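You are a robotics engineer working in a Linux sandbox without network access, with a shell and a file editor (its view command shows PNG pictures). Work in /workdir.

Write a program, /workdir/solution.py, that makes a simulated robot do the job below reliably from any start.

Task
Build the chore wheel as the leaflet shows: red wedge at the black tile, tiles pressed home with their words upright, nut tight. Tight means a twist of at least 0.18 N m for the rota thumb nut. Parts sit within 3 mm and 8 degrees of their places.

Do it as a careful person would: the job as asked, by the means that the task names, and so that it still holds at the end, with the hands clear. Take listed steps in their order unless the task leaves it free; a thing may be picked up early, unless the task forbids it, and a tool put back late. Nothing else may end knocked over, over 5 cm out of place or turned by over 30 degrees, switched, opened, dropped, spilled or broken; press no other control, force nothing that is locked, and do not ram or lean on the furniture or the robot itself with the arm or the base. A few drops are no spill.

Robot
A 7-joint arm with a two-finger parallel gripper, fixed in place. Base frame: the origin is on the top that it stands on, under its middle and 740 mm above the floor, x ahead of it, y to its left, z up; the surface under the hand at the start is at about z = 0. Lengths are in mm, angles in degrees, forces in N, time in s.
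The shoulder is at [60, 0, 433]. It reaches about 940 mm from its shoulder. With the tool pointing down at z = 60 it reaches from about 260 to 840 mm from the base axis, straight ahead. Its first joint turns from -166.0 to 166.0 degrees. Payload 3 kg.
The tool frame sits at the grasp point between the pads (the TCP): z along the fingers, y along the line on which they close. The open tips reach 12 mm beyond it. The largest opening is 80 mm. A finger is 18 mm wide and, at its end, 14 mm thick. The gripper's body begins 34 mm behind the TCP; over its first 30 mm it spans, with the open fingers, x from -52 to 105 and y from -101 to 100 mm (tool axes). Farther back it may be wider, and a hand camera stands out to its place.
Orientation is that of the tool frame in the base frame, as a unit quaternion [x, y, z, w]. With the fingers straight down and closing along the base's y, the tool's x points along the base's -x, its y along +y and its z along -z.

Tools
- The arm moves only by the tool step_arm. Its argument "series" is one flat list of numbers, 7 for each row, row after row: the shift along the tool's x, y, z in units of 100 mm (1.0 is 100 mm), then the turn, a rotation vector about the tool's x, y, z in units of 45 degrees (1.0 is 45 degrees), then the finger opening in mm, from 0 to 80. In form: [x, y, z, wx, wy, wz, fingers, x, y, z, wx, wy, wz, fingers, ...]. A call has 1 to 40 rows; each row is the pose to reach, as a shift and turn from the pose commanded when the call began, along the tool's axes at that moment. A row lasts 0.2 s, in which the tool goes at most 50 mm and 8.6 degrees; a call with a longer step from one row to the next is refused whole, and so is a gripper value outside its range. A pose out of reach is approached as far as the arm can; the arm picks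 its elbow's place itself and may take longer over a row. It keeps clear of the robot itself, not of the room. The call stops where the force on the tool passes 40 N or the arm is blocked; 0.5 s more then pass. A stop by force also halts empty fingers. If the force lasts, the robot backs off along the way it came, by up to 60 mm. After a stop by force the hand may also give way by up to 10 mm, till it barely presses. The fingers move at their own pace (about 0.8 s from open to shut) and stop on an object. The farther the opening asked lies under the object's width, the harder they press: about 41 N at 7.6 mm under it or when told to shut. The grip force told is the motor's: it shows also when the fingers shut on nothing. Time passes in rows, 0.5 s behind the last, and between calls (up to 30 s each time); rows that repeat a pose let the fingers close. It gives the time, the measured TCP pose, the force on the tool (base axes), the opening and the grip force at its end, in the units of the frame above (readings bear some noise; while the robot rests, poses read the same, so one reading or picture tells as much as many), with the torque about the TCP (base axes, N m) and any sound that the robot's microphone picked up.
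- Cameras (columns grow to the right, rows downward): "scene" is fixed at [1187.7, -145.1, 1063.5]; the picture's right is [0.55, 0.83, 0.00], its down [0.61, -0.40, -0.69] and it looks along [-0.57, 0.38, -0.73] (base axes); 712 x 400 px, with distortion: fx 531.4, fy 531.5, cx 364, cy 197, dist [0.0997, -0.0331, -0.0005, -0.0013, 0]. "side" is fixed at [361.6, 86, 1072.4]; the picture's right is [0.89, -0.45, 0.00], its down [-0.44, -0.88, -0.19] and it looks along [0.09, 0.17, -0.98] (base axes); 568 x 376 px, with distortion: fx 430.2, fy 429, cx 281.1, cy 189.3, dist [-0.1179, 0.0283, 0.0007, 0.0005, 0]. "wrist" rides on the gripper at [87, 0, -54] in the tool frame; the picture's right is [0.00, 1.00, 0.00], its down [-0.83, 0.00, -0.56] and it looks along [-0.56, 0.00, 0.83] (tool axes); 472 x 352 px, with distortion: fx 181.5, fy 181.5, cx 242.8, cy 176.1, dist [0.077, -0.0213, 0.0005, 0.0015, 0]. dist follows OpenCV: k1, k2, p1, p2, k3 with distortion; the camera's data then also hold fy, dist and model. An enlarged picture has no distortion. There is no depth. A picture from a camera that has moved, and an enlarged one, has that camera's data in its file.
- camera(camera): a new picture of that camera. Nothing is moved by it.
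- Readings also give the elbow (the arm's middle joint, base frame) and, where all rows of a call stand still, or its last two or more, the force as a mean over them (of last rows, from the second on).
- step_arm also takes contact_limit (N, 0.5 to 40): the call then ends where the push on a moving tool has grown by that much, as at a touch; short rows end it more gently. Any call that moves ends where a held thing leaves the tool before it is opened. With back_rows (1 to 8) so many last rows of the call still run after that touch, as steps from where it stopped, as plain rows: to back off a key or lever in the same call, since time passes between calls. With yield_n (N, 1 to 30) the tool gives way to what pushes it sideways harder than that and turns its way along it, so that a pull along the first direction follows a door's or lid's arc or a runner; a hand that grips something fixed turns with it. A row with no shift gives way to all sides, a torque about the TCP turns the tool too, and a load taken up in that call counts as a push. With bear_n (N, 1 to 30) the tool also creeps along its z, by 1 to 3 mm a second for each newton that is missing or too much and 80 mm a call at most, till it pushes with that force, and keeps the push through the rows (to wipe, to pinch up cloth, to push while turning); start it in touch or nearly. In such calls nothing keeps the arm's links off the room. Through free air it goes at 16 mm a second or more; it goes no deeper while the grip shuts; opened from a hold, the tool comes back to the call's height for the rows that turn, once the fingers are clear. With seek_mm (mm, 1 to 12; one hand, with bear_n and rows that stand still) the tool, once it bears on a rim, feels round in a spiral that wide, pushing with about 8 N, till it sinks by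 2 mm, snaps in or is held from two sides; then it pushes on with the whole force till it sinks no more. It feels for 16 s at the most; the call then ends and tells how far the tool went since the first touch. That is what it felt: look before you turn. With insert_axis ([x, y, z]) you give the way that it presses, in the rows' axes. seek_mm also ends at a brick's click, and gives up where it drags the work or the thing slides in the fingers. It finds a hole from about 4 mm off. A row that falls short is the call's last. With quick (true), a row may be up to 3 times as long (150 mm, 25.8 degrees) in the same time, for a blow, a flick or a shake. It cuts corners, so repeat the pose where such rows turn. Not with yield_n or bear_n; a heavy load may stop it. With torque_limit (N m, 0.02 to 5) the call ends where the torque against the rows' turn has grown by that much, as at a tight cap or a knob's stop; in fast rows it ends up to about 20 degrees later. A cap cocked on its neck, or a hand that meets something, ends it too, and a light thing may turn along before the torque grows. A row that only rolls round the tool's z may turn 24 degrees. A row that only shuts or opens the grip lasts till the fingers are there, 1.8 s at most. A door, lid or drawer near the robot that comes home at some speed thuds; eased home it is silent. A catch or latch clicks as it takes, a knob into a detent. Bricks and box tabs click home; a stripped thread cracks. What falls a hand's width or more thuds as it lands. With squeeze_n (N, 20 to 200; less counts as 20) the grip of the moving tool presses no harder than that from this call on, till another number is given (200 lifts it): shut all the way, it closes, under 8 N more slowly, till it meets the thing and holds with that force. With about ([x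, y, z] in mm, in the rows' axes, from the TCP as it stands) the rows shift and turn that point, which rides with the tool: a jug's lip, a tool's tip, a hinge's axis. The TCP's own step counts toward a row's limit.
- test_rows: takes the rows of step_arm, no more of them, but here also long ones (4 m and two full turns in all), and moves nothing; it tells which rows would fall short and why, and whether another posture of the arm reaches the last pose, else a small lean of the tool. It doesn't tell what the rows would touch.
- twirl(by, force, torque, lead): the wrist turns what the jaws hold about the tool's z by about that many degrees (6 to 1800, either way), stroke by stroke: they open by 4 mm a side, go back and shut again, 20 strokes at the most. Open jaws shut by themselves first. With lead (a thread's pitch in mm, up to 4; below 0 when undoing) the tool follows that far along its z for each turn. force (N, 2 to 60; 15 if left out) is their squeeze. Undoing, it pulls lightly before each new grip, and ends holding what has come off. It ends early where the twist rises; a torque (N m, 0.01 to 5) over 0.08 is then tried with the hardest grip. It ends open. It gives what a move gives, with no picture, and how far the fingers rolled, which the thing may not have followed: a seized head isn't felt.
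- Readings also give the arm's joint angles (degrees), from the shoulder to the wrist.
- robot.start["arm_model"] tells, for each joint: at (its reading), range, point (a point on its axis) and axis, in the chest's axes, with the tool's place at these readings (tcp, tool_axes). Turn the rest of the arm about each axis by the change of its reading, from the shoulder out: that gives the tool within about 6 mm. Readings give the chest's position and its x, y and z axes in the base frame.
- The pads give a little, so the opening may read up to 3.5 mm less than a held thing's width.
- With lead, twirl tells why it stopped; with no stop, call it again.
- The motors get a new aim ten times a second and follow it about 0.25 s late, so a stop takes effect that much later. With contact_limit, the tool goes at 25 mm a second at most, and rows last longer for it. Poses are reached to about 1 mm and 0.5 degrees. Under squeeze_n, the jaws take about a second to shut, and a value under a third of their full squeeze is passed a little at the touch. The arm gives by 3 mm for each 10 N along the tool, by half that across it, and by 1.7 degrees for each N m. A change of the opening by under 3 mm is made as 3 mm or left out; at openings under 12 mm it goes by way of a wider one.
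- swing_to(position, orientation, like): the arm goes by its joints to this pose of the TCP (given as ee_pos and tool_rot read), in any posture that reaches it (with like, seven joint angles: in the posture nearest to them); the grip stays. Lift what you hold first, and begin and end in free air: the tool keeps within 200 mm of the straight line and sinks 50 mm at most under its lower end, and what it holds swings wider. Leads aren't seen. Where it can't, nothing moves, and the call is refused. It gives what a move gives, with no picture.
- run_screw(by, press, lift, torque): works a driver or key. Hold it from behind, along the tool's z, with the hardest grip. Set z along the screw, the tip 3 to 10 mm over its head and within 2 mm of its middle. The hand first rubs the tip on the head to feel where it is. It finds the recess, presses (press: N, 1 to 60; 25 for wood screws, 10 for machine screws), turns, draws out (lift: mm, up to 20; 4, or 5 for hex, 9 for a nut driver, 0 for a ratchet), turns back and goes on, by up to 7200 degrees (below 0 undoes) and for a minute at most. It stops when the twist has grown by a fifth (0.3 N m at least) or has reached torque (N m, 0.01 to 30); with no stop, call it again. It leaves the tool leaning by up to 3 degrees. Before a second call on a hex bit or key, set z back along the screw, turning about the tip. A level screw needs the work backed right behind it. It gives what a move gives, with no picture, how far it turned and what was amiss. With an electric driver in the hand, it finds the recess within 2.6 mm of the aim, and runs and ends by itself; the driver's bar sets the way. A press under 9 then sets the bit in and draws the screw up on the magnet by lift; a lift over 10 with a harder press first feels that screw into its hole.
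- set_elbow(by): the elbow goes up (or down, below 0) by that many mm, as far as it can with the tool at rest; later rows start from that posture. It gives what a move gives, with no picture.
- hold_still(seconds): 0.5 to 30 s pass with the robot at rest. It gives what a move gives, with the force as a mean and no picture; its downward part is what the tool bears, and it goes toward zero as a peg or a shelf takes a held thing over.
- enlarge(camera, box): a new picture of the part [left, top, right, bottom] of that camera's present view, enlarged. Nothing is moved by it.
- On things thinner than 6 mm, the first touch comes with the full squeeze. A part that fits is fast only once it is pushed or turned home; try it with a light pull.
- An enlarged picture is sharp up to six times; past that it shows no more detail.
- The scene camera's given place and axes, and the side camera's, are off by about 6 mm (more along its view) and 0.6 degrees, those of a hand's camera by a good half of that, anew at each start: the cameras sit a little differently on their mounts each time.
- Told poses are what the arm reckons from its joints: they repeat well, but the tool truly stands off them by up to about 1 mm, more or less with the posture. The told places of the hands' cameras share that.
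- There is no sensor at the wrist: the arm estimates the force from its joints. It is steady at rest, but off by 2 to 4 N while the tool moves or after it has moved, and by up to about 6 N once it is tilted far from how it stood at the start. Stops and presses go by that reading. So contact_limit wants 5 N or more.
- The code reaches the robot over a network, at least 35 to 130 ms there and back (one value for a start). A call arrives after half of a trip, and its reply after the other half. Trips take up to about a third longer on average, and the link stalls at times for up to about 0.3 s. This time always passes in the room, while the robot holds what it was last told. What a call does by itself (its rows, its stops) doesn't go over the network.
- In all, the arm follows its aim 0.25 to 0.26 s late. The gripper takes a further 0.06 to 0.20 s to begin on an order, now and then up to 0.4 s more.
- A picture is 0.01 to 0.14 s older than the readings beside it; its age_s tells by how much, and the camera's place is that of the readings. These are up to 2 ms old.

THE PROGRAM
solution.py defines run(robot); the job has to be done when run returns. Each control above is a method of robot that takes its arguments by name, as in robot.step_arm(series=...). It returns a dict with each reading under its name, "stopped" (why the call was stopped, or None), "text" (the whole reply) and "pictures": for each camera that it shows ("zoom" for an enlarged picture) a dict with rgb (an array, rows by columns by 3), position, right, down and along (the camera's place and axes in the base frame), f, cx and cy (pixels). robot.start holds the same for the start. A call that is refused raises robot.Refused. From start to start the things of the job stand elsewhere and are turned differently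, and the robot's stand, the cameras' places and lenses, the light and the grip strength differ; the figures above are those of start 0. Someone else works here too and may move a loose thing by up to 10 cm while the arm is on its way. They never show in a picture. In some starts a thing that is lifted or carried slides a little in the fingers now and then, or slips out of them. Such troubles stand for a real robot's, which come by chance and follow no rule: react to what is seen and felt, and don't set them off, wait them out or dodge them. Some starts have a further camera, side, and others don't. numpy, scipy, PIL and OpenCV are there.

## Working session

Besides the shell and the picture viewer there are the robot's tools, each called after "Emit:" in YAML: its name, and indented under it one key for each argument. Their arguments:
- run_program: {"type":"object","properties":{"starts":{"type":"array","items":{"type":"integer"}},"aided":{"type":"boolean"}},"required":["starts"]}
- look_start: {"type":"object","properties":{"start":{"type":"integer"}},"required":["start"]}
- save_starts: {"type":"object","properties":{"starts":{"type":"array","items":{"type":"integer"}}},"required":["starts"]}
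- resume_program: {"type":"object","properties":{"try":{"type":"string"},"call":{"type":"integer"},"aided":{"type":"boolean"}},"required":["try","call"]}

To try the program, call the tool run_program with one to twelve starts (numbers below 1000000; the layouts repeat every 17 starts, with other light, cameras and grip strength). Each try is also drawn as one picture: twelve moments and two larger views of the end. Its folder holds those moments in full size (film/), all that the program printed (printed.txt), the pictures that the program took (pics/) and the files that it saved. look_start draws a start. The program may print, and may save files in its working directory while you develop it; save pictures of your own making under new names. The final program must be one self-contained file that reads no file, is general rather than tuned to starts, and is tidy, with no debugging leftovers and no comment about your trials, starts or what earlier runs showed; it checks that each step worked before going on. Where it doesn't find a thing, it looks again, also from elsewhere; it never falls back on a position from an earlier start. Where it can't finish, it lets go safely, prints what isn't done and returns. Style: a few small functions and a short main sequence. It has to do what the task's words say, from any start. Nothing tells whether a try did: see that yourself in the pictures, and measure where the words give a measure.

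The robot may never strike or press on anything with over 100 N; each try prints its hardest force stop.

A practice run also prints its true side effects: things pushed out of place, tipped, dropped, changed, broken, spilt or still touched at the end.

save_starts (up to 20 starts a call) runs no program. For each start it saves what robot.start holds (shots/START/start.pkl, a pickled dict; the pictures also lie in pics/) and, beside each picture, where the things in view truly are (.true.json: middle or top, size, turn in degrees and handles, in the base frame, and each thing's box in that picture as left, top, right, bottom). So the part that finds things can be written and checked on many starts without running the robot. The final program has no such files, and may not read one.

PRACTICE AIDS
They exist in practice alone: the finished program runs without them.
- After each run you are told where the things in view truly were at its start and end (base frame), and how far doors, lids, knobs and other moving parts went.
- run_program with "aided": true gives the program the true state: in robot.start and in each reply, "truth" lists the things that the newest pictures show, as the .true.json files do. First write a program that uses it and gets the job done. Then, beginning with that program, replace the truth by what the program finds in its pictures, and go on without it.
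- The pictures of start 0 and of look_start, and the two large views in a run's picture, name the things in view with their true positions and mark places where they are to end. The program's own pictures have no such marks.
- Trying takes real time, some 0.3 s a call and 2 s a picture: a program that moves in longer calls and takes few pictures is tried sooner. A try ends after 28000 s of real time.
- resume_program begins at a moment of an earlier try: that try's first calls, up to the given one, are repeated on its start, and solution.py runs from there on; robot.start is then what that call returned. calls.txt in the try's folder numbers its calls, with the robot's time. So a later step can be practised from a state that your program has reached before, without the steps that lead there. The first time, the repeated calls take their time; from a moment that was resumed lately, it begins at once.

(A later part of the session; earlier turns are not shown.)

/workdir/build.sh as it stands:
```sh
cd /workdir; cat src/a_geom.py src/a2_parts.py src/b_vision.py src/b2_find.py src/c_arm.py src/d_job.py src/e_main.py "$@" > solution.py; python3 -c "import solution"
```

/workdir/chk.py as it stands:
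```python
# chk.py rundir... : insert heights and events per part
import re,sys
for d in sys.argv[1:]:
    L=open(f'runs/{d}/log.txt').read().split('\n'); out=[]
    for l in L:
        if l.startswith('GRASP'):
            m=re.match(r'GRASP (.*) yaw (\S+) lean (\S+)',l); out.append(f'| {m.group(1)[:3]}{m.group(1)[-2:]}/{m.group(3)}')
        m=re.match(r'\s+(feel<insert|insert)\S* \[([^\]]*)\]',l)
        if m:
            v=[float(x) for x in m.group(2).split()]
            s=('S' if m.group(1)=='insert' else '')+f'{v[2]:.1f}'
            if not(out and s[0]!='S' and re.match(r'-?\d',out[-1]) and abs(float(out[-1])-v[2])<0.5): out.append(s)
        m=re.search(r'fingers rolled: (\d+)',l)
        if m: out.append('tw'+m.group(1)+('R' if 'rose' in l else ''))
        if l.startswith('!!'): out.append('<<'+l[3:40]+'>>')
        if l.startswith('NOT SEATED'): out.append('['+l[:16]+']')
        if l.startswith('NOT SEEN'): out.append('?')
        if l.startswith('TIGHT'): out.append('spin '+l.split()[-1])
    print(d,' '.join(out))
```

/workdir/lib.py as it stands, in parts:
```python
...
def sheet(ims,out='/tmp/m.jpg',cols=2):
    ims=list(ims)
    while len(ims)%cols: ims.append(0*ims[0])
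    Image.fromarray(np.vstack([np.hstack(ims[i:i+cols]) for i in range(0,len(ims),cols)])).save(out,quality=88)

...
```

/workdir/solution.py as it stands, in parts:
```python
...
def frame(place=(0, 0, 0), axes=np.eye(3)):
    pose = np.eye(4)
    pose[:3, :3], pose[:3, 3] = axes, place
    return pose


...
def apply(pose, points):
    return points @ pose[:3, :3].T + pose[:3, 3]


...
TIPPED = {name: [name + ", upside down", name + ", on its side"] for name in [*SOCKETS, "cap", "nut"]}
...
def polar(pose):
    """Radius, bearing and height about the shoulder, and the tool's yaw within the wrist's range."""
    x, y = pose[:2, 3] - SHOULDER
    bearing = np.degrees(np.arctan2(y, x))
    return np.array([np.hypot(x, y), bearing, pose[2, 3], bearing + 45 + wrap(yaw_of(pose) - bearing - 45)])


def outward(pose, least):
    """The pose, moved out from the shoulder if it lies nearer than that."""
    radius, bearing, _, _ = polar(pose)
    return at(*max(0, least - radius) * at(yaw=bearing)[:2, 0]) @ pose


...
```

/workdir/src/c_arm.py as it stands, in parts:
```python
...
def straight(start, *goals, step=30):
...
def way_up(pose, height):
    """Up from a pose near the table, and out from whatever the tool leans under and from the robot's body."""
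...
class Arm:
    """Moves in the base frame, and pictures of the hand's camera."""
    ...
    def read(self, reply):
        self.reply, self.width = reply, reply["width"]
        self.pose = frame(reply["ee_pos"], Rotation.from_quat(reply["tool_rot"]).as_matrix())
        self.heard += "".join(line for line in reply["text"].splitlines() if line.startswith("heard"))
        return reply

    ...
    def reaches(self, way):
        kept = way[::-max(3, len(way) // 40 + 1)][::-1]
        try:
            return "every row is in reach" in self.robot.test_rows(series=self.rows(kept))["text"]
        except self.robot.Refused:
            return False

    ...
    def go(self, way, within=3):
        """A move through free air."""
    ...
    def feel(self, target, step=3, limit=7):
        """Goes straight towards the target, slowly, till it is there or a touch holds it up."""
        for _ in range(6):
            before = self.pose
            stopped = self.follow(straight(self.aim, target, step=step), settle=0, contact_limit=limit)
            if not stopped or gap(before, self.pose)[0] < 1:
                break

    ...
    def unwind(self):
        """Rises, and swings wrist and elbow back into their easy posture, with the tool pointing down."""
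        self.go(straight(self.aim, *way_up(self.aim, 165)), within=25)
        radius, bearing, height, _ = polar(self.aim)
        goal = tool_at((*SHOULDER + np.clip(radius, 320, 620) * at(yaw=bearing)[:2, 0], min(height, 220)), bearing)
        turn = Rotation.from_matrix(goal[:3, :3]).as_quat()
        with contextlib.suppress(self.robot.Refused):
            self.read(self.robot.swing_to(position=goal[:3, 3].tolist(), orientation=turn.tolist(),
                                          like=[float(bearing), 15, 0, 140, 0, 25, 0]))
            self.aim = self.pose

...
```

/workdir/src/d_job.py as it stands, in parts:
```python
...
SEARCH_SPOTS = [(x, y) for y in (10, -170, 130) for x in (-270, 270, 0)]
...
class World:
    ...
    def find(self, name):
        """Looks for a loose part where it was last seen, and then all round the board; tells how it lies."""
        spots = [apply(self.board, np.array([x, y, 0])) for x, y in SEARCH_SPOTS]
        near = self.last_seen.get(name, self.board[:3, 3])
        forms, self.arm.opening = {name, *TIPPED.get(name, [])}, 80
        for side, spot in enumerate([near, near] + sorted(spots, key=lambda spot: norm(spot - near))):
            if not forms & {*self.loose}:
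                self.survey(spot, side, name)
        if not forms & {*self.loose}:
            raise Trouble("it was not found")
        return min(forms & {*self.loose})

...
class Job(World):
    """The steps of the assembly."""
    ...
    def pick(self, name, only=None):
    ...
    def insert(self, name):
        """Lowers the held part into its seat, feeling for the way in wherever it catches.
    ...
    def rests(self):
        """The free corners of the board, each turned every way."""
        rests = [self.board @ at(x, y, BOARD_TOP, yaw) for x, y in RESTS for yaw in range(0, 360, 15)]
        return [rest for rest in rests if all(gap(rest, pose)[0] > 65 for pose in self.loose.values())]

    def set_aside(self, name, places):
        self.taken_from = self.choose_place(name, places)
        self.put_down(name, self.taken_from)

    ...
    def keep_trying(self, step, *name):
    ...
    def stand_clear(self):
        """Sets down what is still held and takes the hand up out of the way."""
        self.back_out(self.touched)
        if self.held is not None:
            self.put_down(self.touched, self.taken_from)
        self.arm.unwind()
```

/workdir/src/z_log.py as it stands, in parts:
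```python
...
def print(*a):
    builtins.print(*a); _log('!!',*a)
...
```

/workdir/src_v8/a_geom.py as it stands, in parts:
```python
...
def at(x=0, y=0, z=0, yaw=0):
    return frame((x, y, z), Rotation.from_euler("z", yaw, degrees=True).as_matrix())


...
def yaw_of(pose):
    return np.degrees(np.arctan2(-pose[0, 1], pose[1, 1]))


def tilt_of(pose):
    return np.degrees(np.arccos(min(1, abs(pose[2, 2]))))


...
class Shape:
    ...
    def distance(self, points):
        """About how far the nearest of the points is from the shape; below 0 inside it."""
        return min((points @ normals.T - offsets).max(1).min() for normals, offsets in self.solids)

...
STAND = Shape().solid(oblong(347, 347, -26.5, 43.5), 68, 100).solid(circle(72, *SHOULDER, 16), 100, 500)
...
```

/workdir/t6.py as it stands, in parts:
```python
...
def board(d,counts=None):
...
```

```bash
cd /workdir; tail -32 runs/072_start125/log.txt | cut -c1-290; echo; grep -n -A22 'staging nut' runs/072_start125/log.txt | cut -c1-200 | head -60; echo; tail -12 runs/072_start114/log.txt | cut -c1-290
```

```text
  [107] examine<survey<find [ -1.1   -0.28   6.21  -3.76 -11.47  -0.77] 0.39
NOT SEEN nut, upside down [641.1 256.7  18.4] 79 0 sure 0.00 like 1.00
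  [108] examine<survey<find [ 0.36 -2.72 -0.28 -0.01 -0.01  0.22] 0.3
  [109] examine<survey<find [-0.08 -2.43  1.63 -7.04  1.58 -0.02] 0.34
NOT SEEN nut, upside down [643.3 342.6  17.7] 45 0 sure 0.00 like 1.00
!! staging failed nut it was not found
    back_out<stand_clear [508.5 388.8 300.4] F [-2.2, 0.2, -1.5] w 80.0 j [-19, -40, 17, -110] t 302.1 
    unwind<stand_clear [508.7 388.9 219.7] F [-0.8, 0.9, -0.6] w 80.0 j [-2, 1, 37, -1] t 307.2 
GRASP cap yaw 90 lean 47 43 [268.22 117.22  34.43  89.83] t 307.2
!! staging cap 8.631549148344916 90.0 53.99999999999999
GRASP cap yaw 105 lean 54 43 [272.12 117.04  33.94 104.83] t 307.2
  [110] examine<recognise<pick [-1.15  0.03  0.22 -0.03  0.    0.23] 0.94
SEEN cap [-63.8 238.5   3.9] 0 0 sure 0.94 like 1.00
    feel<pick [-64.1 242.7  34.5] F [-2.3, 0.3, -1.4] w 54.0 j [21, -14, 59, 18] t 323.3 
    pick [-64.3 242.9  34.6] F [-2.2, 0.2, -1.4] w 54.0 j [21, -14, 59, 18] t 324.5 
  [111] pick [ 0.21  0.18  0.38 -0.04  0.02  0.13] 0.86
    grip<pick [-64.3 243.   34.6] F [-2.4, -0.5, -1.7] w 41.2 j [21, -14, 59, 17] t 325.9 
    go<travel [-324.32  -69.47   -5.91   -0.1    -0.28  -11.78] F [-2.0, 0.1, -2.4] w 41.2 j [21, -5, 57, 16] t 329.3 out of reach, approached as far as the arm can: row 14 (row 14: the arm would meet the robot's body; short by 19.0 mm and 0.0 degrees)
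    feel<put_down [-323.68  -85.54  -33.32   -0.09   -0.36  -12.29] F [0.2, 0.3, -0.6] w 41.2 j [19, -6, 52, 16] t 332.6 stopped in row 7: touch
    feel<put_down [-324.01  -85.06  -34.12   -0.09   -0.36  -12.29] F [-1.0, 1.9, -1.9] w 41.2 j [19, -6, 52, 16] t 333.9 stopped in row 4: touch
    put_down [-30.  218.   41.5] F [-1.2, 2.1, -1.6] w 46.2 j [19, -6, 52, 17] t 337.9 
    grip<let_go [-30.  218.   41.4] F [-1.1, 2.1, -1.6] w 56.2 j [19, -6, 52, 17] t 339.1 
    let_go<put_down [-30.  217.9  45.3] F [-1.4, 1.3, -1.8] w 56.2 j [19, -6, 52, 17] t 339.8 
    grip<let_go [-30. 218.  49.] F [-2.6, 1.4, -1.1] w 80.0 j [20, -6, 53, 17] t 342.5 
    go<travel [-29.9 220.   58.1] F [-2.1, -0.1, -0.9] w 80.0 j [20, -6, 54, 16] t 343.7 out of reach, approached as far as the arm can: row 2 (row 2: the arm would meet the robot's body; short by 19.0 mm and 0.0 degrees)
    go<travel [-30.4 220.8  59.1] F [-1.7, 0.3, -0.7] w 80.0 j [20, -6, 54, 16] t 344.5 out of reach, approached as far as the arm can: row 1 (row 1: the arm would meet the robot's body; short by 38.0 mm and 0.0 degrees)
    go<travel [-30.4 220.8  59. ] F [-1.7, 0.3, -0.7] w 80.0 j [20, -6, 54, 16] t 345.2 out of reach, approached as far as the arm can: row 1 (row 1: the arm would meet the robot's body; short by 35.0 mm and 0.0 degrees)
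!! staging failed cap the arm fell short
    back_out<stand_clear [-30.4 220.8  59. ] F [-1.7, 0.4, -0.7] w 80.0 j [20, -6, 54, 16] t 346.4 
    go<unwind [-30.4 220.8  59. ] F [-1.6, 0.4, -0.7] w 80.0 j [20, -6, 54, 16] t 347.2 out of reach, approached as far as the arm can: row 1 (row 1: the arm would meet the robot's body; short by 10.0 mm and 0.0 degrees)
    go<unwind [-30.4 220.8  59. ] F [-1.7, 0.4, -0.7] w 80.0 j [20, -6, 54, 16] t 347.9 out of reach, approached as far as the arm can: row 1 (row 1: the arm would meet the robot's body; short by 23.0 mm and 0.0 degrees)
    go<unwind [-30.4 220.8  59. ] F [-1.6, 0.4, -0.8] w 80.0 j [20, -6, 54, 16] t 348.7 out of reach, approached as far as the arm can: row 1 (row 1: the arm would meet the robot's body; short by 43.0 mm and 0.0 degrees)

98:!! staging nut 3.0746685435767596 85.0 48.000000000000014
99-GRASP nut yaw 80 lean 48 30 [248.89 102.7   21.35  80.11] t 167.6
100-  [44] examine<recognise<pick [ 0.13  0.05  0.16 -0.01  0.    0.01] 0.67
101-SEEN nut [  4.7 238.9   3.3] 0 0 sure 0.67 like 1.00
102-    feel<pick [  5.4 244.3  22.7] F [-1.8, 2.0, 1.9] w 41.0 j [6, 9, 44, 5] t 182.2 
103-    pick [  5.4 244.   22.6] F [-1.9, 1.9, 1.9] w 41.0 j [6, 9, 44, 5] t 183.3 
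104-  [45] pick [-0.3  -0.16  0.59  0.    0.   -0.02] 0.7
105-    grip<pick [  5.6 244.   22.5] F [-2.6, 1.8, 3.3] w 28.9 j [6, 9, 44, 5] t 184.8 
106-    feel<put_down [-269.    -85.32  -66.95   -0.57    0.08    7.26] F [-2.4, 1.1, 0.0] w 28.9 j [5, 4, 42, 4] t 191.7 stopped in row 12: touch
107-    feel<put_down [-268.85  -85.28  -66.93   -0.76   -0.09    7.26] F [-0.8, 1.1, -0.8] w 28.9 j [5, 4, 42, 4] t 192.9 stopped in row 3: touch
108-    put_down [ 25.2 216.3  22.7] F [-1.1, 1.3, -1.3] w 33.8 j [5, 4, 42, 4] t 196.8 
109-    grip<let_go [ 25.2 216.2  22.7] F [-1.2, 1.3, -1.3] w 43.9 j [5, 4, 42, 4] t 198.0 
110-    let_go<put_down [ 25.1 216.2  26.6] F [-1.3, 0.3, -2.8] w 43.9 j [5, 4, 42, 4] t 198.8 
111-    grip<let_go [ 25.1 216.3  30.8] F [-1.5, 0.6, -2.2] w 80.0 j [5, 4, 43, 4] t 201.5 
112-OVERLOOK [ 24.64 210.48   0.  ] True t 207.4
113-  [46] examine<survey<find [-0.69 -0.47  1.08 -0.01  0.02 -0.26] 0.94
114-SEEN cap [-63.1 238.5   4.1] 0 0 sure 0.94 like 1.00
115-OVERLOOK [ 24.64 210.48   0.  ] True t 215.5
116-  [47] examine<survey<find [ 0.7  -0.72  0.9  -0.02  0.04 -0.72] 0.94
117-SEEN cap [-63.2 238.2   3.9] -1 0 sure 0.94 like 1.00
118-OVERLOOK [ 19.25 126.15   0.  ] True t 224.3
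119-OVERLOOK [ 28.03 305.94   0.  ] True t 231.6
120-  [48] examine<survey<find [-0.26  0.94  1.27  0.01  0.01  0.07] 0.9

!! staging nut 3.8046224798508206 -24.999999999999986 53.99999999999999
GRASP nut yaw -20 lean 54 30 [140.92  18.95  21.38 -20.37] t 165.1
  [40] examine<recognise<pick [-0.99 -2.01  0.39 -0.01  0.01 -0.53] 0.65
SEEN nut [188.5  45.2   4. ] -1 0 sure 0.65 like 1.00
    feel<pick [202.   40.2  29.7] F [1.7, 3.0, 4.7] w 40.7 j [14, 1, 36, 12] t 180.2 stopped in row 6: touch
    feel<pick [201.9  40.2  29.5] F [1.6, 2.4, 6.5] w 40.7 j [14, 1, 36, 12] t 181.4 stopped in row 3: touch
    pick [202.1  40.4  30.3] F [-0.5, 1.8, 7.7] w 40.7 j [14, 1, 37, 12] t 182.6 
!! staging failed nut the fingers met something
    back_out<stand_clear [202.1  40.4  30.3] F [-0.2, 1.8, 7.3] w 40.7 j [14, 1, 37, 12] t 183.8 
    unwind<stand_clear [380.2  37.8 161.1] F [-1.1, 0.5, 0.2] w 40.7 j [-20, 16, 7, -12] t 189.5 
    back_out<stand_clear [380.1  38.  161.2] F [-0.8, 0.3, 0.4] w 40.7 j [-20, 16, 7, -11] t 190.8 
    unwind<stand_clear [380.   37.8 170.6] F [0.2, 3.3, 1.7] w 40.7 j [1, 0, 9, 0] t 194.2 
```

```bash
cd /workdir; python3 - <<'EOF'
import sys; sys.path.insert(0,'/workdir'); from sub import sub
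sub('c_arm.py','''        self.go(straight(self.aim, *way_up(self.aim, 165)), within=25)
''','''        under_plate = tilt_of(self.aim) > 10 and STAND.distance(self.aim[None, :3, 3]) < 25
        if under_plate and not self.reaches(straight(self.aim, *way_up(self.aim, 165))):
            self.feel(at(*25 * at(yaw=yaw_of(self.aim))[:2, 0]) @ self.aim)
        self.go(straight(self.aim, *way_up(self.aim, 165)), within=25)
''')
EOF
tail -5 runs/072_start125/calls.txt; tail -2 runs/072_start125/state.txt | cut -c1-900
cat > /tmp/x_res.py <<'EOF'


def run(robot):
    import ast
    arm = Arm.__new__(Arm); arm.robot, arm.opening, arm.heard, arm.gains = robot, 80, "", 1
    arm.read(robot.hold_still(seconds=0.5)); arm.aim = arm.pose
    arm.lens = robot.camera(camera="wrist")["pictures"]["wrist"]
    job = Job(arm)
    b, spin, cam, leaf, loose = STATE
    job.board, job.spin, arm.camera, job.leaflet = np.array(b), spin, np.array(cam), np.array(leaf)
    job.built = ["spacer"]
    job.last_seen = {"cap": np.array([-30, 213, 3.]), "nut": np.array([25, 210, 3.])}
    arm.unwind()
    for name in ("cap", "nut"):
        def step(name):
            job.find(name); job.pick(name); job.set_aside(name, job.rests())
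        global TRIES
        TRIES = 3
        try:
            job.keep_trying(step, name)
        except Trouble as t:
            print(name, t)
    job.stand_clear()
EOF
python3 - <<'EOF'
s=open('/workdir/runs/072_start125/state.txt').read().strip().split('\n')[-1][6:]
open('/tmp/x_res.py','a').write('\nSTATE = '+s+'\n')
EOF
sh build.sh src/z_log.py /tmp/x_res.py
```

```text
244 345.2 s step_arm
245 346.4 s step_arm
246 347.2 s step_arm
247 347.9 s step_arm
248 348.7 s step_arm
STATE ([[0.9988081381119052, 0.0487765996647664, 0.0017738564126095915, 297.2233935784611], [-0.048777585466408806, 0.9988095314480145, 0.0005167636449626572, 282.77922854889374], [-0.0017465387189029933, -0.0006026721668402746, 0.9999982931929248, -0.31186527438755596], [0.0, 0.0, 0.0, 1.0]], 0.0, [[-0.0031610268100155186, -0.8266149647726836, -0.5627571038408681, 84.96599982706708], [0.9999864124975835, -0.0002578106724553671, -0.005207528576049868, 0.5689608145390692], [0.004215755448018298, -0.562765927380075, 0.8266042453230245, -53.391577584267154], [0.0, 0.0, 0.0, 1.0]], [[0.9987737202261865, 0.04950813857885673, 0.0, 294.4151588518166], [-0.04950813857885673, 0.9987737202261865, 0.0, 281.9508688765303], [0.0, 0.0, 0.9999999999999999, 0.0], [0.0, 0.0, 0.0, 1.0]], {'purple tile': [[-0.001617856396909156, -0.9999984805822395, -0.0006491331845143609, 644.7654098573864], [0.9999986910
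```

Emit:
resume_program:
  try: "072_start125"
  call: 248
  aided: true

```text
start 125: the program ran to its end; ended at 848 s after 350 calls; force stops 0; side effects: none; picture: runs/073_start125/film.png
truly, at the start (base frame, mm): rota board middle [298.0, 302.0, 41.0], turned -3.0 degrees; nylon spacer middle [73.0, 238.0, 9.0], turned 180.0 degrees; rota disc middle [5.0, 365.0, 23.0], turned 0.0 degrees; hub cap middle [-63.0, 238.0, 17.0], turned 180.0 degrees; red room wedge middle [535.0, 239.0, 17.0], turned 0.0 degrees; yellow room wedge middle [535.0, 401.0, 17.0], turned 0.0 degrees; blue room wedge middle [535.0, 320.0, 17.0], turned 0.0 degrees; rota thumb nut middle [5.0, 238.0, 12.0], turned 180.0 degrees; black bins tile middle [645.0, 234.0, 13.0], turned 90.0 degrees; green floors tile middle [645.0, 406.0, 13.0], turned 90.0 degrees; purple bath tile middle [645.0, 320.0, 13.0], turned 90.0 degrees; grey piece tray middle [575.0, 320.0, 6.0], turned 0.0 degrees
truly, at the end (base frame, mm): rota board middle [298.0, 302.0, 41.0], turned -3.0 degrees; nylon spacer middle [297.0, 282.0, 23.0], turned 102.0 degrees; rota disc middle [5.0, 365.0, 23.0], turned 0.0 degrees; hub cap middle [399.0, 332.0, 31.0], turned 72.0 degrees; red room wedge middle [535.0, 239.0, 17.0], turned 0.0 degrees; yellow room wedge middle [535.0, 401.0, 17.0], turned 0.0 degrees; blue room wedge middle [535.0, 320.0, 17.0], turned 0.0 degrees; rota thumb nut middle [25.0, 210.0, 12.0], turned -174.0 degrees; black bins tile middle [645.0, 234.0, 13.0], turned 90.0 degrees; green floors tile middle [645.0, 406.0, 13.0], turned 90.0 degrees; purple bath tile middle [645.0, 320.0, 13.0], turned 90.0 degrees; grey piece tray middle [575.0, 320.0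, 6.0], turned 0.0 degrees; blue network plug middle [618.0, 496.0, 7.0], turned -157.0 degrees; blue network plug middle [658.0, 496.0, 7.0], turned 29.0 degrees; yellow network plug middle [682.0, 496.0, 7.0], turned -96.0 degrees; chore wheel leaflet middle [304.0, 575.0, 133.0], turned 0.0 degrees
nut - it was not found
nut - it was not found
nut - it was not found
nut gave up
```

```bash
cd /workdir; head -40 runs/073_start125/log.txt | cut -c1-200; python3 - <<'EOF'
from lib import *
import re
L=open('runs/072_start125/calls.txt').read().split('\n')
import os
fs=sorted(f for f in os.listdir('runs/072_start125/pics') if f.endswith('zoom.png'))
t={int(l.split()[0]):float(l.split()[1]) for l in L if l[:1].isdigit()}
sel=[f for f in fs if 203<t.get(int(f[:3]),0)<234]; print(sel)
ims=[cv2.resize(np.array(Image.open('runs/072_start125/pics/'+f).convert('RGB')),(590,440)) for f in sel if True]
sheet([ims[k] for k in (0,2,4,5)])
EOF
```

```text
OVERLOOK [-30. 213.   0.] True t 361.8
  [1] examine<survey<find [ 0.24 -0.89  1.09  0.01 -0.01  0.23] 0.86
SEEN disc [  4.7 365.1   4.1] 0 0 sure 0.86 like 1.00
OVERLOOK [-30. 213.   0.] True t 373.2
OVERLOOK [ 19.25 126.15   0.  ] True t 383.8
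OVERLOOK [ 28.03 305.94   0.  ] True t 394.3
  [2] examine<survey<find [-0.23  0.9   1.21  0.01  0.01  0.07] 0.89
SEEN disc [  5.3 365.3   4.2] 0 0 sure 0.89 like 1.00
  [3] examine<survey<find [ 0.81  1.09  0.53 -0.02  0.02 -1.04] 0.59
  [4] examine<survey<find [  0.67   0.82   0.89 -11.75   9.93   1.57] 0.97
SEEN cap [-34.2 209.9   4.8] 3 15 sure 0.97 like 1.00
GRASP cap yaw 90 lean 47 43 [233.83 112.37  34.48  90.54] t 394.3
  [5] examine<recognise<pick [-0.64  0.35  1.47 -0.   -0.01 -0.37] 0.91
SEEN cap [-34.6 210.6   6.3] 2 15 sure 0.91 like 1.00
    feel<pick [-29.8 216.6  36.5] F [-2.3, 0.9, -0.6] w 54.0 j [0, 18, 59, -12] t 414.8 
    pick<step [-29.8 216.7  36.5] F [-2.2, 0.9, -0.7] w 54.0 j [0, 18, 59, -12] t 415.9 
  [6] pick<step [ 0.18  0.08  1.08  0.01 -0.08 -0.05] 0.76
    grip<pick [-29.9 216.7  36.8] F [-2.2, 0.5, 3.8] w 42.2 j [0, 18, 59, -12] t 418.1 
    feel<put_down [100.49  54.96 -25.67   0.03   0.   -89.95] F [0.7, -0.5, -3.7] w 41.6 j [-24, 48, 78, 5] t 429.1 stopped in row 12: touch
    feel<put_down [ 99.61  54.52 -26.98   0.03   0.   -89.95] F [0.1, -1.3, -2.9] w 41.4 j [-24, 48, 77, 5] t 430.4 stopped in row 4: touch
    feel<put_down [100.8   54.78 -28.07   0.03   0.   -89.95] F [-0.7, -1.1, -1.6] w 41.4 j [-24, 48, 78, 5] t 431.8 stopped in row 4: touch
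    feel<put_down [100.8   54.68 -28.07   0.03   0.   -89.95] F [-0.8, -1.8, -1.4] w 41.4 j [-24, 48, 77, 5] t 433.0 stopped in row 3: touch
    put_down<set_aside [399.2 333.4  46.8] F [-1.0, -1.2, -2.1] w 46.4 j [-23, 48, 77, 5] t 437.2 
    grip<let_go [399.2 333.4  46.8] F [-1.1, -1.2, -2.1] w 56.4 j [-23, 48, 77, 5] t 438.5 
    let_go<put_down [399.4 334.   50.7] F [-0.6, -0.4, -2.7] w 56.4 j [-24, 48, 77, 5] t 439.3 
    grip<let_go [399.6 333.5 106.9] F [-0.5, -0.2, -1.9] w 80.0 j [-25, 45, 80, 8] t 442.2 
OVERLOOK [ 25. 210.   0.] True t 450.5
OVERLOOK [ 25. 210.   0.] True t 463.2
OVERLOOK [ 19.25 126.15   0.  ] True t 475.9
OVERLOOK [ 28.03 305.94   0.  ] True t 488.8
  [7] examine<survey<find [-0.65 -0.72  1.18  0.01  0.01  0.04] 0.89
SEEN disc [  4.9 365.2   4.2] 0 0 sure 0.89 like 1.00
OVERLOOK [ 33.89 425.79   0.  ] True t 502.6
  [8] examine<survey<find [-0.72  0.86  1.43 -0.01  0.   -0.12] 0.86
SEEN disc [  4.7 365.2   4.4] 0 0 sure 0.86 like 1.00
  [9] examine<survey<find [-4.21  4.06  0.29  0.04 -0.   -0.28] 0
  [10] examine<survey<find [-1.41  1.75  5.73  0.57  7.86 -0.87] 0
NOT SEEN nut [-144.3  618.9    3.3] 0 0 sure 0.00 like 1.00
OVERLOOK [288.93 112.98  -0.  ] True t 517.6
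OVERLOOK [297.71 292.77  -0.  ] True t 532.8
['137_zoom.png', '142_zoom.png']Traceback (most recent call last):
  File "<stdin>", line 9, in <module>
IndexError: list index out of range
```

View /tmp/m.jpg

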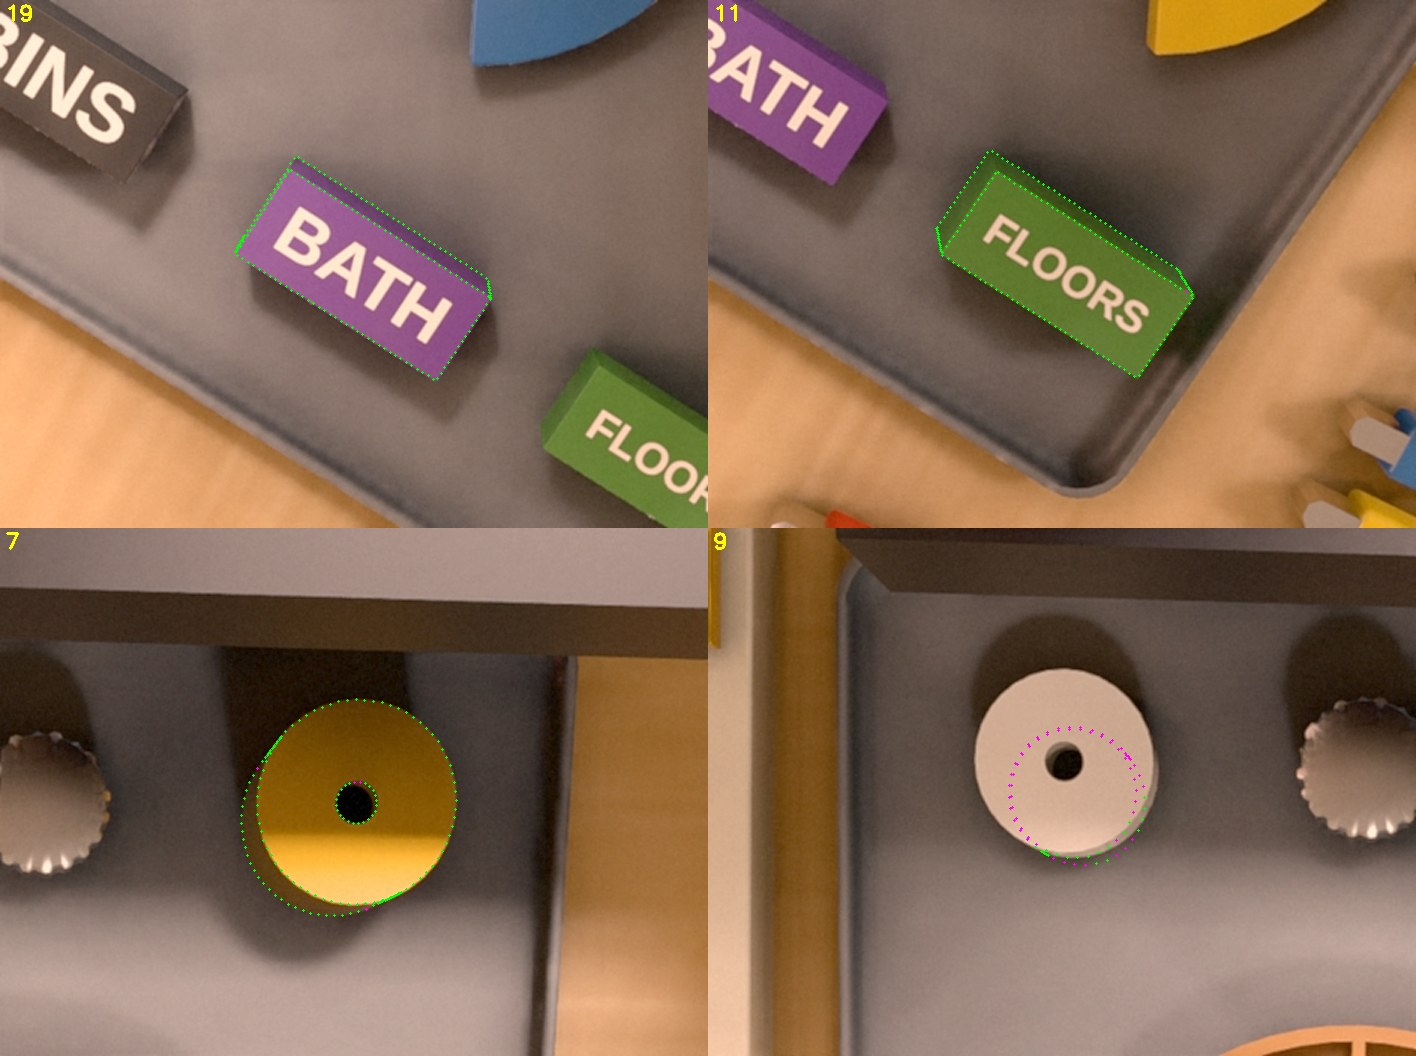

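```bash
cd /workdir; python3 - <<'EOF'
from lib import *
import os,json
d='runs/073_start125'
L=open(d+'/calls.txt').read().split('\n')
fs=sorted(f for f in os.listdir(d+'/pics') if f.endswith('zoom.png'))
t={int(l.split()[0]):float(l.split()[1]) for l in L if l[:1].isdigit()}
print([(f,t.get(int(f[:3]))) for f in fs][:30])
EOF
tail -75 runs/073_start125/calls.txt | head -24
```

```text
[('291_zoom.png', 442.3), ('292_zoom.png', 450.5), ('297_zoom.png', 463.2), ('301_zoom.png', 475.9), ('305_zoom.png', 489.5), ('306_zoom.png', 498.0), ('307_zoom.png', 502.6), ('311_zoom.png', 512.4), ('315_zoom.png', 526.1), ('331_zoom.png', 558.3), ('336_zoom.png', 564.0), ('340_zoom.png', 573.0), ('344_zoom.png', 574.8), ('345_zoom.png', 575.1), ('348_zoom.png', 581.0), ('349_zoom.png', 581.1), ('350_zoom.png', 582.1), ('354_zoom.png', 586.9), ('358_zoom.png', 591.3), ('359_zoom.png', 592.6), ('361_zoom.png', 593.1), ('362_zoom.png', 593.3), ('363_zoom.png', 593.5), ('364_zoom.png', 598.5), ('365_zoom.png', 598.5), ('368_zoom.png', 602.7), ('369_zoom.png', 602.8), ('370_zoom.png', 604.6), ('371_zoom.png', 604.8), ('372_zoom.png', 607.0)]
524 774.5 s step_arm
525 774.7 s enlarge
526 775.4 s enlarge
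527 777.4 s enlarge
528 777.6 s enlarge
529 777.8 s enlarge
530 777.9 s enlarge
531 778.4 s test_rows
532 783.5 s step_arm
533 783.6 s enlarge
534 785.5 s enlarge
535 785.7 s enlarge
536 785.8 s enlarge
537 786.0 s enlarge
538 786.4 s test_rows
539 786.5 s test_rows
540 793.2 s step_arm
541 793.3 s enlarge
542 795.2 s enlarge
543 795.4 s enlarge
544 795.5 s enlarge
545 795.7 s enlarge
546 796.0 s enlarge
547 796.2 s enlarge
```

```bash
cd /workdir; python3 - <<'EOF'
from lib import *
d='runs/073_start125'
sheet([cv2.resize(np.array(Image.open(f'{d}/pics/{k}_zoom.png').convert('RGB')),(590,440)) for k in (292,297,301,305)])
EOF
```

```text
(no output)
```

View /tmp/m.jpg

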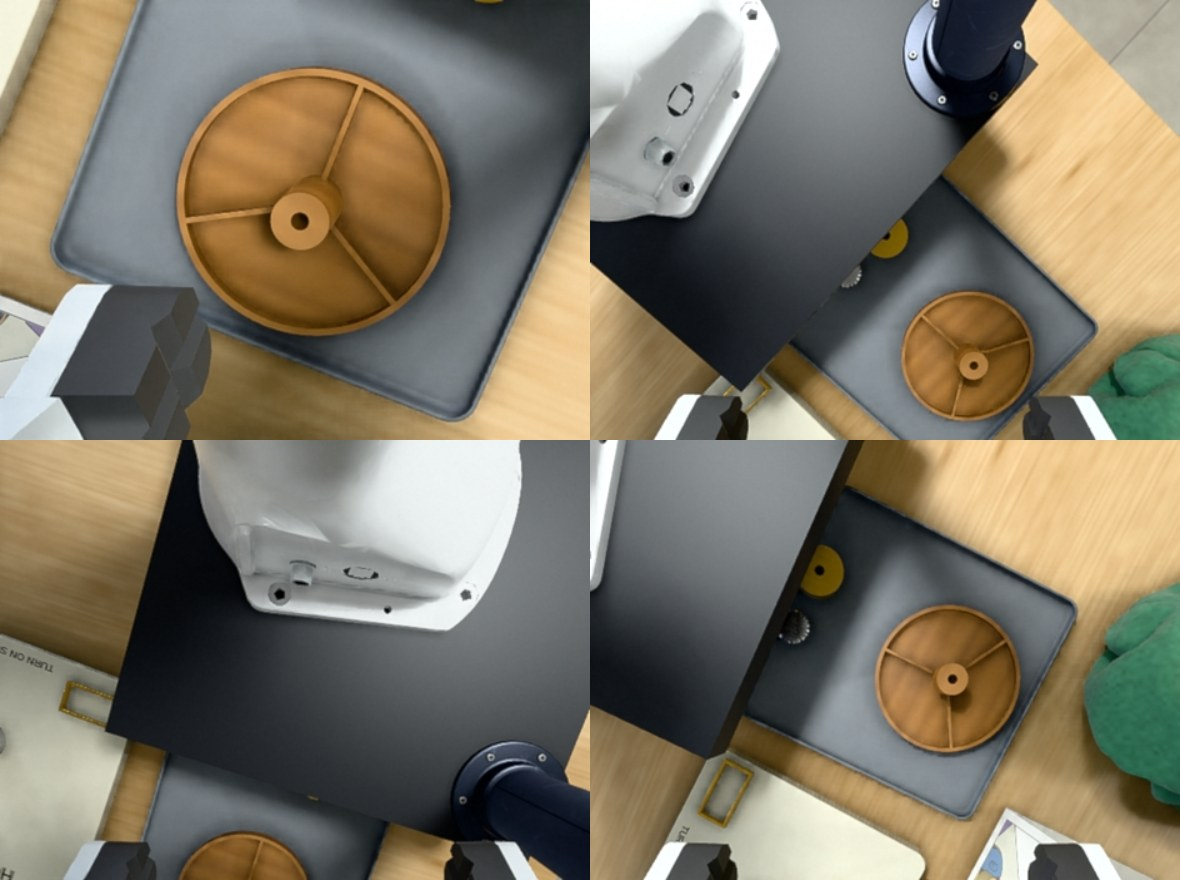

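```bash
cd /workdir; python3 - <<'EOF'
import sys; sys.path.insert(0,'/workdir'); from sub import sub
sub('d_job.py','''        """Looks for a loose part where it was last seen, and then all round the board; tells how it lies."""
        spots = [apply(self.board, np.array([x, y, 0])) for x, y in SEARCH_SPOTS]
        near = self.last_seen.get(name, self.board[:3, 3])
        forms, self.arm.opening = {name, *TIPPED.get(name, [])}, 80
        for side, spot in enumerate([near, near] + sorted(spots, key=lambda spot: norm(spot - near))):
''','''        """Looks for a loose part where it was last seen, under the stand and round the board; tells how it lies."""
        spots = [apply(self.board, np.array([x, y, 0])) for x, y in SEARCH_SPOTS]
        near = self.last_seen.get(name, self.board[:3, 3])
        aside = [outward(frame(near), polar(frame(near))[0] + 160)[:3, 3]] * (STAND.distance(near[None]) < 70)
        forms, self.arm.opening = {name, *TIPPED.get(name, [])}, 80
        for side, spot in enumerate([near, near] + aside + sorted(spots, key=lambda spot: norm(spot - near))):
''')
EOF
sh build.sh src/z_log.py /tmp/x_res.py; python3 -c "
import solution as s, numpy as np
for p in ([25,238,3.],[25,280,3],[25,300,3],[188,45,3]): print(s.STAND.distance(np.array([p])), [1]*(s.STAND.distance(np.array([p]))<70))"
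```

```text
Traceback (most recent call last):
  File "<string>", line 3, in <module>
    for p in ([25,238,3.],[25,280,3],[25,300,3],[188,45,3]): print(s.STAND.distance(np.array([p])), [1]*(s.STAND.distance(np.array([p]))<70))
                                                                                                    ~~~^^~~~~~~~~~~~~~~~~~~~~~~~~~~~~~~~~~~~
TypeError: can't multiply sequence by non-int of type 'numpy.bool'
```

```bash
cd /workdir; python3 - <<'EOF'
import sys; sys.path.insert(0,'/workdir'); from sub import sub
sub('d_job.py','''        spots = [apply(self.board, np.array([x, y, 0])) for x, y in SEARCH_SPOTS]
        near = self.last_seen.get(name, self.board[:3, 3])
        aside = [outward(frame(near), polar(frame(near))[0] + 160)[:3, 3]] * (STAND.distance(near[None]) < 70)
        forms, self.arm.opening = {name, *TIPPED.get(name, [])}, 80
        for side, spot in enumerate([near, near] + aside + sorted(spots, key=lambda spot: norm(spot - near))):
''','''        near = self.last_seen.get(name, self.board[:3, 3])
        spots = [apply(self.board, np.array([x, y, 0])) for x, y in SEARCH_SPOTS]
        spots.sort(key=lambda spot: norm(spot - near))
        if STAND.distance(near[None]) < 70:
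            spots.insert(0, outward(frame(near), polar(frame(near))[0] + 160)[:3, 3])
        forms, self.arm.opening = {name, *TIPPED.get(name, [])}, 80
        for side, spot in enumerate([near, near] + spots):
''')
EOF
sh build.sh src/z_log.py /tmp/x_res.py; python3 -c "
import solution as s, numpy as np
for p in ([25,238,3.],[25,280,3],[25,300,3],[188,45,3]): print(s.STAND.distance(np.array([p])))"
```

```text
65.0
65.0
83.0
65.0
```

Emit:
resume_program:
  try: "072_start125"
  call: 248
  aided: true

```text
start 125: the program ran to its end; ended at 510 s after 70 calls; force stops 0; side effects: none; picture: runs/074_start125/film.png
truly, at the start (base frame, mm): rota board middle [298.0, 302.0, 41.0], turned -3.0 degrees; nylon spacer middle [73.0, 238.0, 9.0], turned 180.0 degrees; rota disc middle [5.0, 365.0, 23.0], turned 0.0 degrees; hub cap middle [-63.0, 238.0, 17.0], turned 180.0 degrees; red room wedge middle [535.0, 239.0, 17.0], turned 0.0 degrees; yellow room wedge middle [535.0, 401.0, 17.0], turned 0.0 degrees; blue room wedge middle [535.0, 320.0, 17.0], turned 0.0 degrees; rota thumb nut middle [5.0, 238.0, 12.0], turned 180.0 degrees; black bins tile middle [645.0, 234.0, 13.0], turned 90.0 degrees; green floors tile middle [645.0, 406.0, 13.0], turned 90.0 degrees; purple bath tile middle [645.0, 320.0, 13.0], turned 90.0 degrees; grey piece tray middle [575.0, 320.0, 6.0], turned 0.0 degrees
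truly, at the end (base frame, mm): rota board middle [298.0, 302.0, 41.0], turned -3.0 degrees; nylon spacer middle [297.0, 282.0, 23.0], turned 102.0 degrees; rota disc middle [5.0, 365.0, 23.0], turned 0.0 degrees; hub cap middle [400.0, 332.0, 31.0], turned 75.0 degrees; red room wedge middle [535.0, 239.0, 17.0], turned 0.0 degrees; yellow room wedge middle [535.0, 401.0, 17.0], turned 0.0 degrees; blue room wedge middle [535.0, 320.0, 17.0], turned 0.0 degrees; rota thumb nut middle [202.0, 341.0, 26.0], turned -86.0 degrees; black bins tile middle [645.0, 234.0, 13.0], turned 90.0 degrees; green floors tile middle [645.0, 406.0, 13.0], turned 90.0 degrees; purple bath tile middle [645.0, 320.0, 13.0], turned 90.0 degrees; grey disc tray middle [5.0, 320.0, 6.0], turned 0.0 degrees; chore wheel leaflet middle [304.0, 575.0, 133.0], turned 0.0 degrees; green t-shirt middle [-79.0, 589.0, 46.0], its own corners (two of the hem, then the upper outer ends) [[-36.0, 687.0, 2.0], [-54.0, 655.0, 2.0], [-118.0, 686.0, 31.0], [-104.0, 685.0, 4.0]], the middle of its top edge [-100.0, 530.0, 79.0], 12% lying open; grey piece tray middle [575.0, 320.0, 6.0], turned 0.0 degrees
```

```bash
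cd /workdir; sh build.sh src/z_log.py; awk 'length>120' src/[a-e]*.py; rm -rf src_v9; cp -r src src_v9
```

```text
(no output)
```

Emit:
run_program:
  starts: [122,1034]
  aided: true

```text
start 122: the program ran to its end; ended at 786 s after 381 calls; force stops 0; side effects: none; picture: runs/075_start122/film.png
truly, at the start (base frame, mm): rota board middle [325.0, 289.0, 41.0], turned -1.0 degrees; nylon spacer middle [123.0, 238.0, 9.0], turned 180.0 degrees; rota disc middle [55.0, 365.0, 23.0], turned 0.0 degrees; hub cap middle [-13.0, 238.0, 17.0], turned 180.0 degrees; red room wedge middle [577.0, 234.0, 17.0], turned -6.0 degrees; yellow room wedge middle [594.0, 396.0, 17.0], turned -6.0 degrees; blue room wedge middle [585.0, 315.0, 17.0], turned -6.0 degrees; rota thumb nut middle [55.0, 238.0, 12.0], turned 180.0 degrees; black bins tile middle [686.0, 218.0, 13.0], turned 84.0 degrees; green floors tile middle [703.0, 389.0, 13.0], turned 84.0 degrees; purple bath tile middle [695.0, 303.0, 13.0], turned 84.0 degrees; grey piece tray middle [625.0, 310.0, 6.0], turned -6.0 degrees; chore wheel leaflet middle [388.0, 603.0, 133.0], turned -1.0 degrees; blue network plug middle [668.0, 496.0, 7.0], turned -157.0 degrees; blue network plug middle [708.0, 496.0, 7.0], turned 29.0 degrees; yellow network plug middle [732.0, 496.0, 7.0], turned -96.0 degrees
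truly, at the end (base frame, mm): rota board middle [326.0, 286.0, 41.0], turned -1.0 degrees; nylon spacer middle [325.0, 266.0, 23.0], turned 103.0 degrees; rota disc middle [326.0, 266.0, 47.0], turned -1.0 degrees; hub cap middle [326.0, 266.0, 58.0], turned 133.0 degrees; red room wedge middle [326.0, 306.0, 46.0], turned -1.0 degrees; yellow room wedge middle [360.0, 246.0, 46.0], turned -122.0 degrees; blue room wedge middle [291.0, 247.0, 46.0], turned 119.0 degrees; rota thumb nut middle [325.0, 266.0, 79.0], turned 60.0 degrees; black bins tile middle [328.0, 363.0, 27.0], turned -1.0 degrees; green floors tile middle [418.0, 194.0, 27.0], turned -1.0 degrees; purple bath tile middle [230.0, 198.0, 27.0], turned -1.0 degrees; grey disc tray middle [55.0, 320.0, 6.0], turned 0.0 degrees; grey piece tray middle [625.0, 310.0, 6.0], turned -6.0 degrees; chore wheel leaflet middle [388.0, 603.0, 133.0], turned -1.0 degrees; blue network plug middle [668.0, 496.0, 7.0], turned -157.0 degrees
The chore wheel is built and its nut is tight.

start 1034: the program ran to its end; ended at 901 s after 424 calls; force stops 0; side effects: none; picture: runs/075_start1034/film.png
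truly, at the start (base frame, mm): rota board middle [377.0, 356.0, 41.0], turned 1.0 degrees; nylon spacer middle [173.0, 238.0, 9.0], turned 180.0 degrees; rota disc middle [105.0, 365.0, 23.0], turned 0.0 degrees; hub cap middle [37.0, 238.0, 17.0], turned 180.0 degrees; red room wedge middle [615.0, 231.0, 17.0], turned -6.0 degrees; yellow room wedge middle [633.0, 392.0, 17.0], turned -6.0 degrees; blue room wedge middle [624.0, 311.0, 17.0], turned -6.0 degrees; rota thumb nut middle [105.0, 238.0, 12.0], turned 180.0 degrees; black bins tile middle [724.0, 213.0, 13.0], turned 84.0 degrees; green floors tile middle [743.0, 384.0, 13.0], turned 84.0 degrees; purple bath tile middle [733.0, 299.0, 13.0], turned 84.0 degrees; grey piece tray middle [664.0, 306.0, 6.0], turned -6.0 degrees; chore wheel leaflet middle [373.0, 611.0, 133.0], turned 2.0 degrees
truly, at the end (base frame, mm): rota board middle [380.0, 351.0, 41.0], turned 3.0 degrees; nylon spacer middle [381.0, 331.0, 23.0], turned 138.0 degrees; rota disc middle [381.0, 330.0, 47.0], turned 0.0 degrees; hub cap middle [380.0, 331.0, 58.0], turned 87.0 degrees; red room wedge middle [381.0, 370.0, 46.0], turned 0.0 degrees; yellow room wedge middle [416.0, 311.0, 46.0], turned -121.0 degrees; blue room wedge middle [346.0, 310.0, 46.0], turned 120.0 degrees; rota thumb nut middle [381.0, 331.0, 79.0], turned 88.0 degrees; black bins tile middle [376.0, 428.0, 27.0], turned 3.0 degrees; green floors tile middle [478.0, 265.0, 27.0], turned 2.0 degrees; purple bath tile middle [290.0, 257.0, 27.0], turned 3.0 degrees; chore wheel leaflet middle [373.0, 611.0, 133.0], turned 2.0 degrees; grey disc tray middle [105.0, 320.0, 6.0], turned 0.0 degrees; grey piece tray middle [664.0, 306.0, 6.0], turned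 -6.0 degrees; blue network plug middle [718.0, 496.0, 7.0], turned -157.0 degrees; blue network plug middle [758.0, 496.0, 7.0], turned 29.0 degrees
green tile - the fingers met something
The chore wheel is built and its nut is tight.
```

```bash
cd /workdir; diff -r src src_v9 && echo same; grep CALIB runs/075_start122/log.txt runs/075_start1034/log.txt; python3 chk.py 075_start122 075_start1034; n=$(grep -n '!! green' runs/075_start1034/log.txt | head -1 | cut -d: -f1); sed -n "$((n-6)),$((n+12))p" runs/075_start1034/log.txt | cut -c1-220; cat build.sh
```

```text
same
runs/075_start122/log.txt:CALIB [325.02 268.43   0.02] -1.2569050731913958 [ 88.45   0.08 -59.34] [0.75 1.   1.17]
runs/075_start1034/log.txt:CALIB [377.95 336.53  -0.  ] 1.3543333391974335 [ 87.64   0.27 -56.12] [1.13 1.   0.93]
075_start122 ? ? ? | purle/20 4.7 S0.1 | grele/0 5.1 S0.4 | blale/0 1.8 | spaer/47 49.4 S-0.2 -0.2 | dissc/0 1.0 -0.3 | bluge/0 0.2 | yelge/0 0.2 | redge/0 0.1 | capap/47 | capap/0 20.3 9.6 3.8 2.4 | nutut/47 | nutut/0 10.3 7.5 10.7 7.3 tw1050 tw900 tw209R tw120 tw22R spin 0.2 <<The chore wheel is built and its nut >>
075_start1034 ? ? ? ? | purle/0 1.7 | grele/0 <<green tile - the fingers met somethin>> ? ? ? | grele/20 1.7 | blale/0 5.3 S1.4 1.2 | spaer/42 49.4 S-0.1 -0.1 | dissc/0 39.0 0.2 | bluge/0 0.1 | yelge/0 4.9 4.0 S-1.1 -1.1 | redge/0 0.2 | capap/47 | capap/0 3.3 ? ? ? ? | nutut/47 | nutut/0 9.5 7.3 tw1040 tw900 tw209R tw18R spin -2.5 <<The chore wheel is built and its nut >>
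SEATED purple tile spin 0 t 120.6
GRASP green tile yaw 90 lean 0 56 [783.88  29.36  25.72 173.48] t 120.6
  [33] examine<recognise<pick [-0.3   0.37  0.31  0.1  -0.   -0.04] 0.84
SEEN green tile [742.8 384.1   4.5] 83 0 sure 1.84 like 0.85
    feel<pick [741.  383.2  33.2] F [-0.3, 0.1, 1.7] w 67.0 j [4, -4, 62, -143] t 132.6 out of reach, approached as far as the arm can: row 6 (row 6: the arm is stretched; short by 5.0 mm and 0.0 degrees)
    pick [741.1 383.3  33.5] F [-0.2, 0.1, 1.7] w 67.0 j [4, -4, 62, -143] t 133.8 
!! green tile - the fingers met something
    back_out<recover [741.1 383.3  33.4] F [-0.2, 0.0, 1.7] w 67.0 j [4, -4, 62, -143] t 135.3 
    unwind<recover [600.6 304.  165.4] F [-1.6, -0.8, 1.2] w 67.0 j [-2, 2, 34, -2] t 141.9 
OVERLOOK [377.74 337.11  -0.  ] True t 147.2
  [34] find_board<recover [ 1.02  2.18 -0.16  0.01  0.05  1.33] 0.77
BOARD [378.76 336.79  -0.09] 1.326754769694407 spin 0
OVERLOOK [742.78 384.09   0.  ] True t 156.9
  [35] examine<survey<find [-0.19 -0.39  0.89 -0.05  0.   -1.49] 0.86
SEEN green tile [743.2 383.9   3.9] 84 0 sure 1.86 like 0.87
  [36] examine<survey<find [-0.17 -0.51  0.7   0.    0.   -1.45] 0.93
SEEN green tile, upside down [743.3 383.9   3.7] 84 0 sure 0.93 like 1.00
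  [37] examine<survey<find [-0.14  5.67 -1.   -0.1   0.   -1.3 ] 0.64
  [38] examine<survey<find [-0.21 -1.65 -4.8  19.17  2.51 -1.87] 0.76
cd /workdir; cat src/a_geom.py src/a2_parts.py src/b_vision.py src/b2_find.py src/c_arm.py src/d_job.py src/e_main.py "$@" > solution.py; python3 -c "import solution"
```

```bash
cd /workdir; sh build.sh; wc -l solution.py; head -22 solution.py; grep -n -i -E 'open\(|pickle|truth|start [0-9]|trial|debug|TODO|print\(' solution.py; grep -n '#' solution.py; python3 -m pyflakes solution.py 2>&1 | head; md5sum solution.py; cp solution.py /tmp/final_v9.py
```

```text
1428 solution.py
"""Builds the chore wheel: tiles, spacer, disc, wedges, hub cap and thumb nut, in that order.

Poses are 4 x 4 matrices in the base frame (mm, degrees). A part's own frame lies in the
middle of its underside, z up; the board's lies under its stud, a wedge's on the wheel's axis.
"""
import contextlib

import cv2
import numpy as np
from numpy.linalg import inv, norm
from scipy import ndimage
from scipy.spatial.transform import Rotation


class Trouble(Exception):
    """A step did not go as it should."""


# ---------------------------------------------------------------- poses

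def frame(place=(0, 0, 0), axes=np.eye(3)):
    pose = np.eye(4)
1393:                print(*name or ["setting up"], "-", trouble)
1422:        print("The chore wheel is built and its nut is tight.")
1424:        print(f"Not done ({trouble}):", ", ".join(job.missing()) or "tightening the nut")
1428:        print("The hand could not be taken clear:", trouble)
19:# ---------------------------------------------------------------- poses
71:# ---------------------------------------------------------------- shapes
228:# ---------------------------------------------------------------- the kit
307:# ---------------------------------------------------------------- pictures
437:# ---------------------------------------------------------------- finding things
533:# ---------------------------------------------------------------- the arm
738:# ---------------------------------------------------------------- what is where
791:    # ------------------------------------------------------------ the board
866:    # ------------------------------------------------------------ the parts
996:# ---------------------------------------------------------------- the job
1045:    # ------------------------------------------------------------ picking up
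1118:    # ------------------------------------------------------------ putting in place
1259:    # ------------------------------------------------------------ the wheel and its nut
1324:    # ------------------------------------------------------------ the steps, and trying again
python3.13: No module named pyflakes
3e17575836bd969963abe9a5d575fd35  solution.py
```

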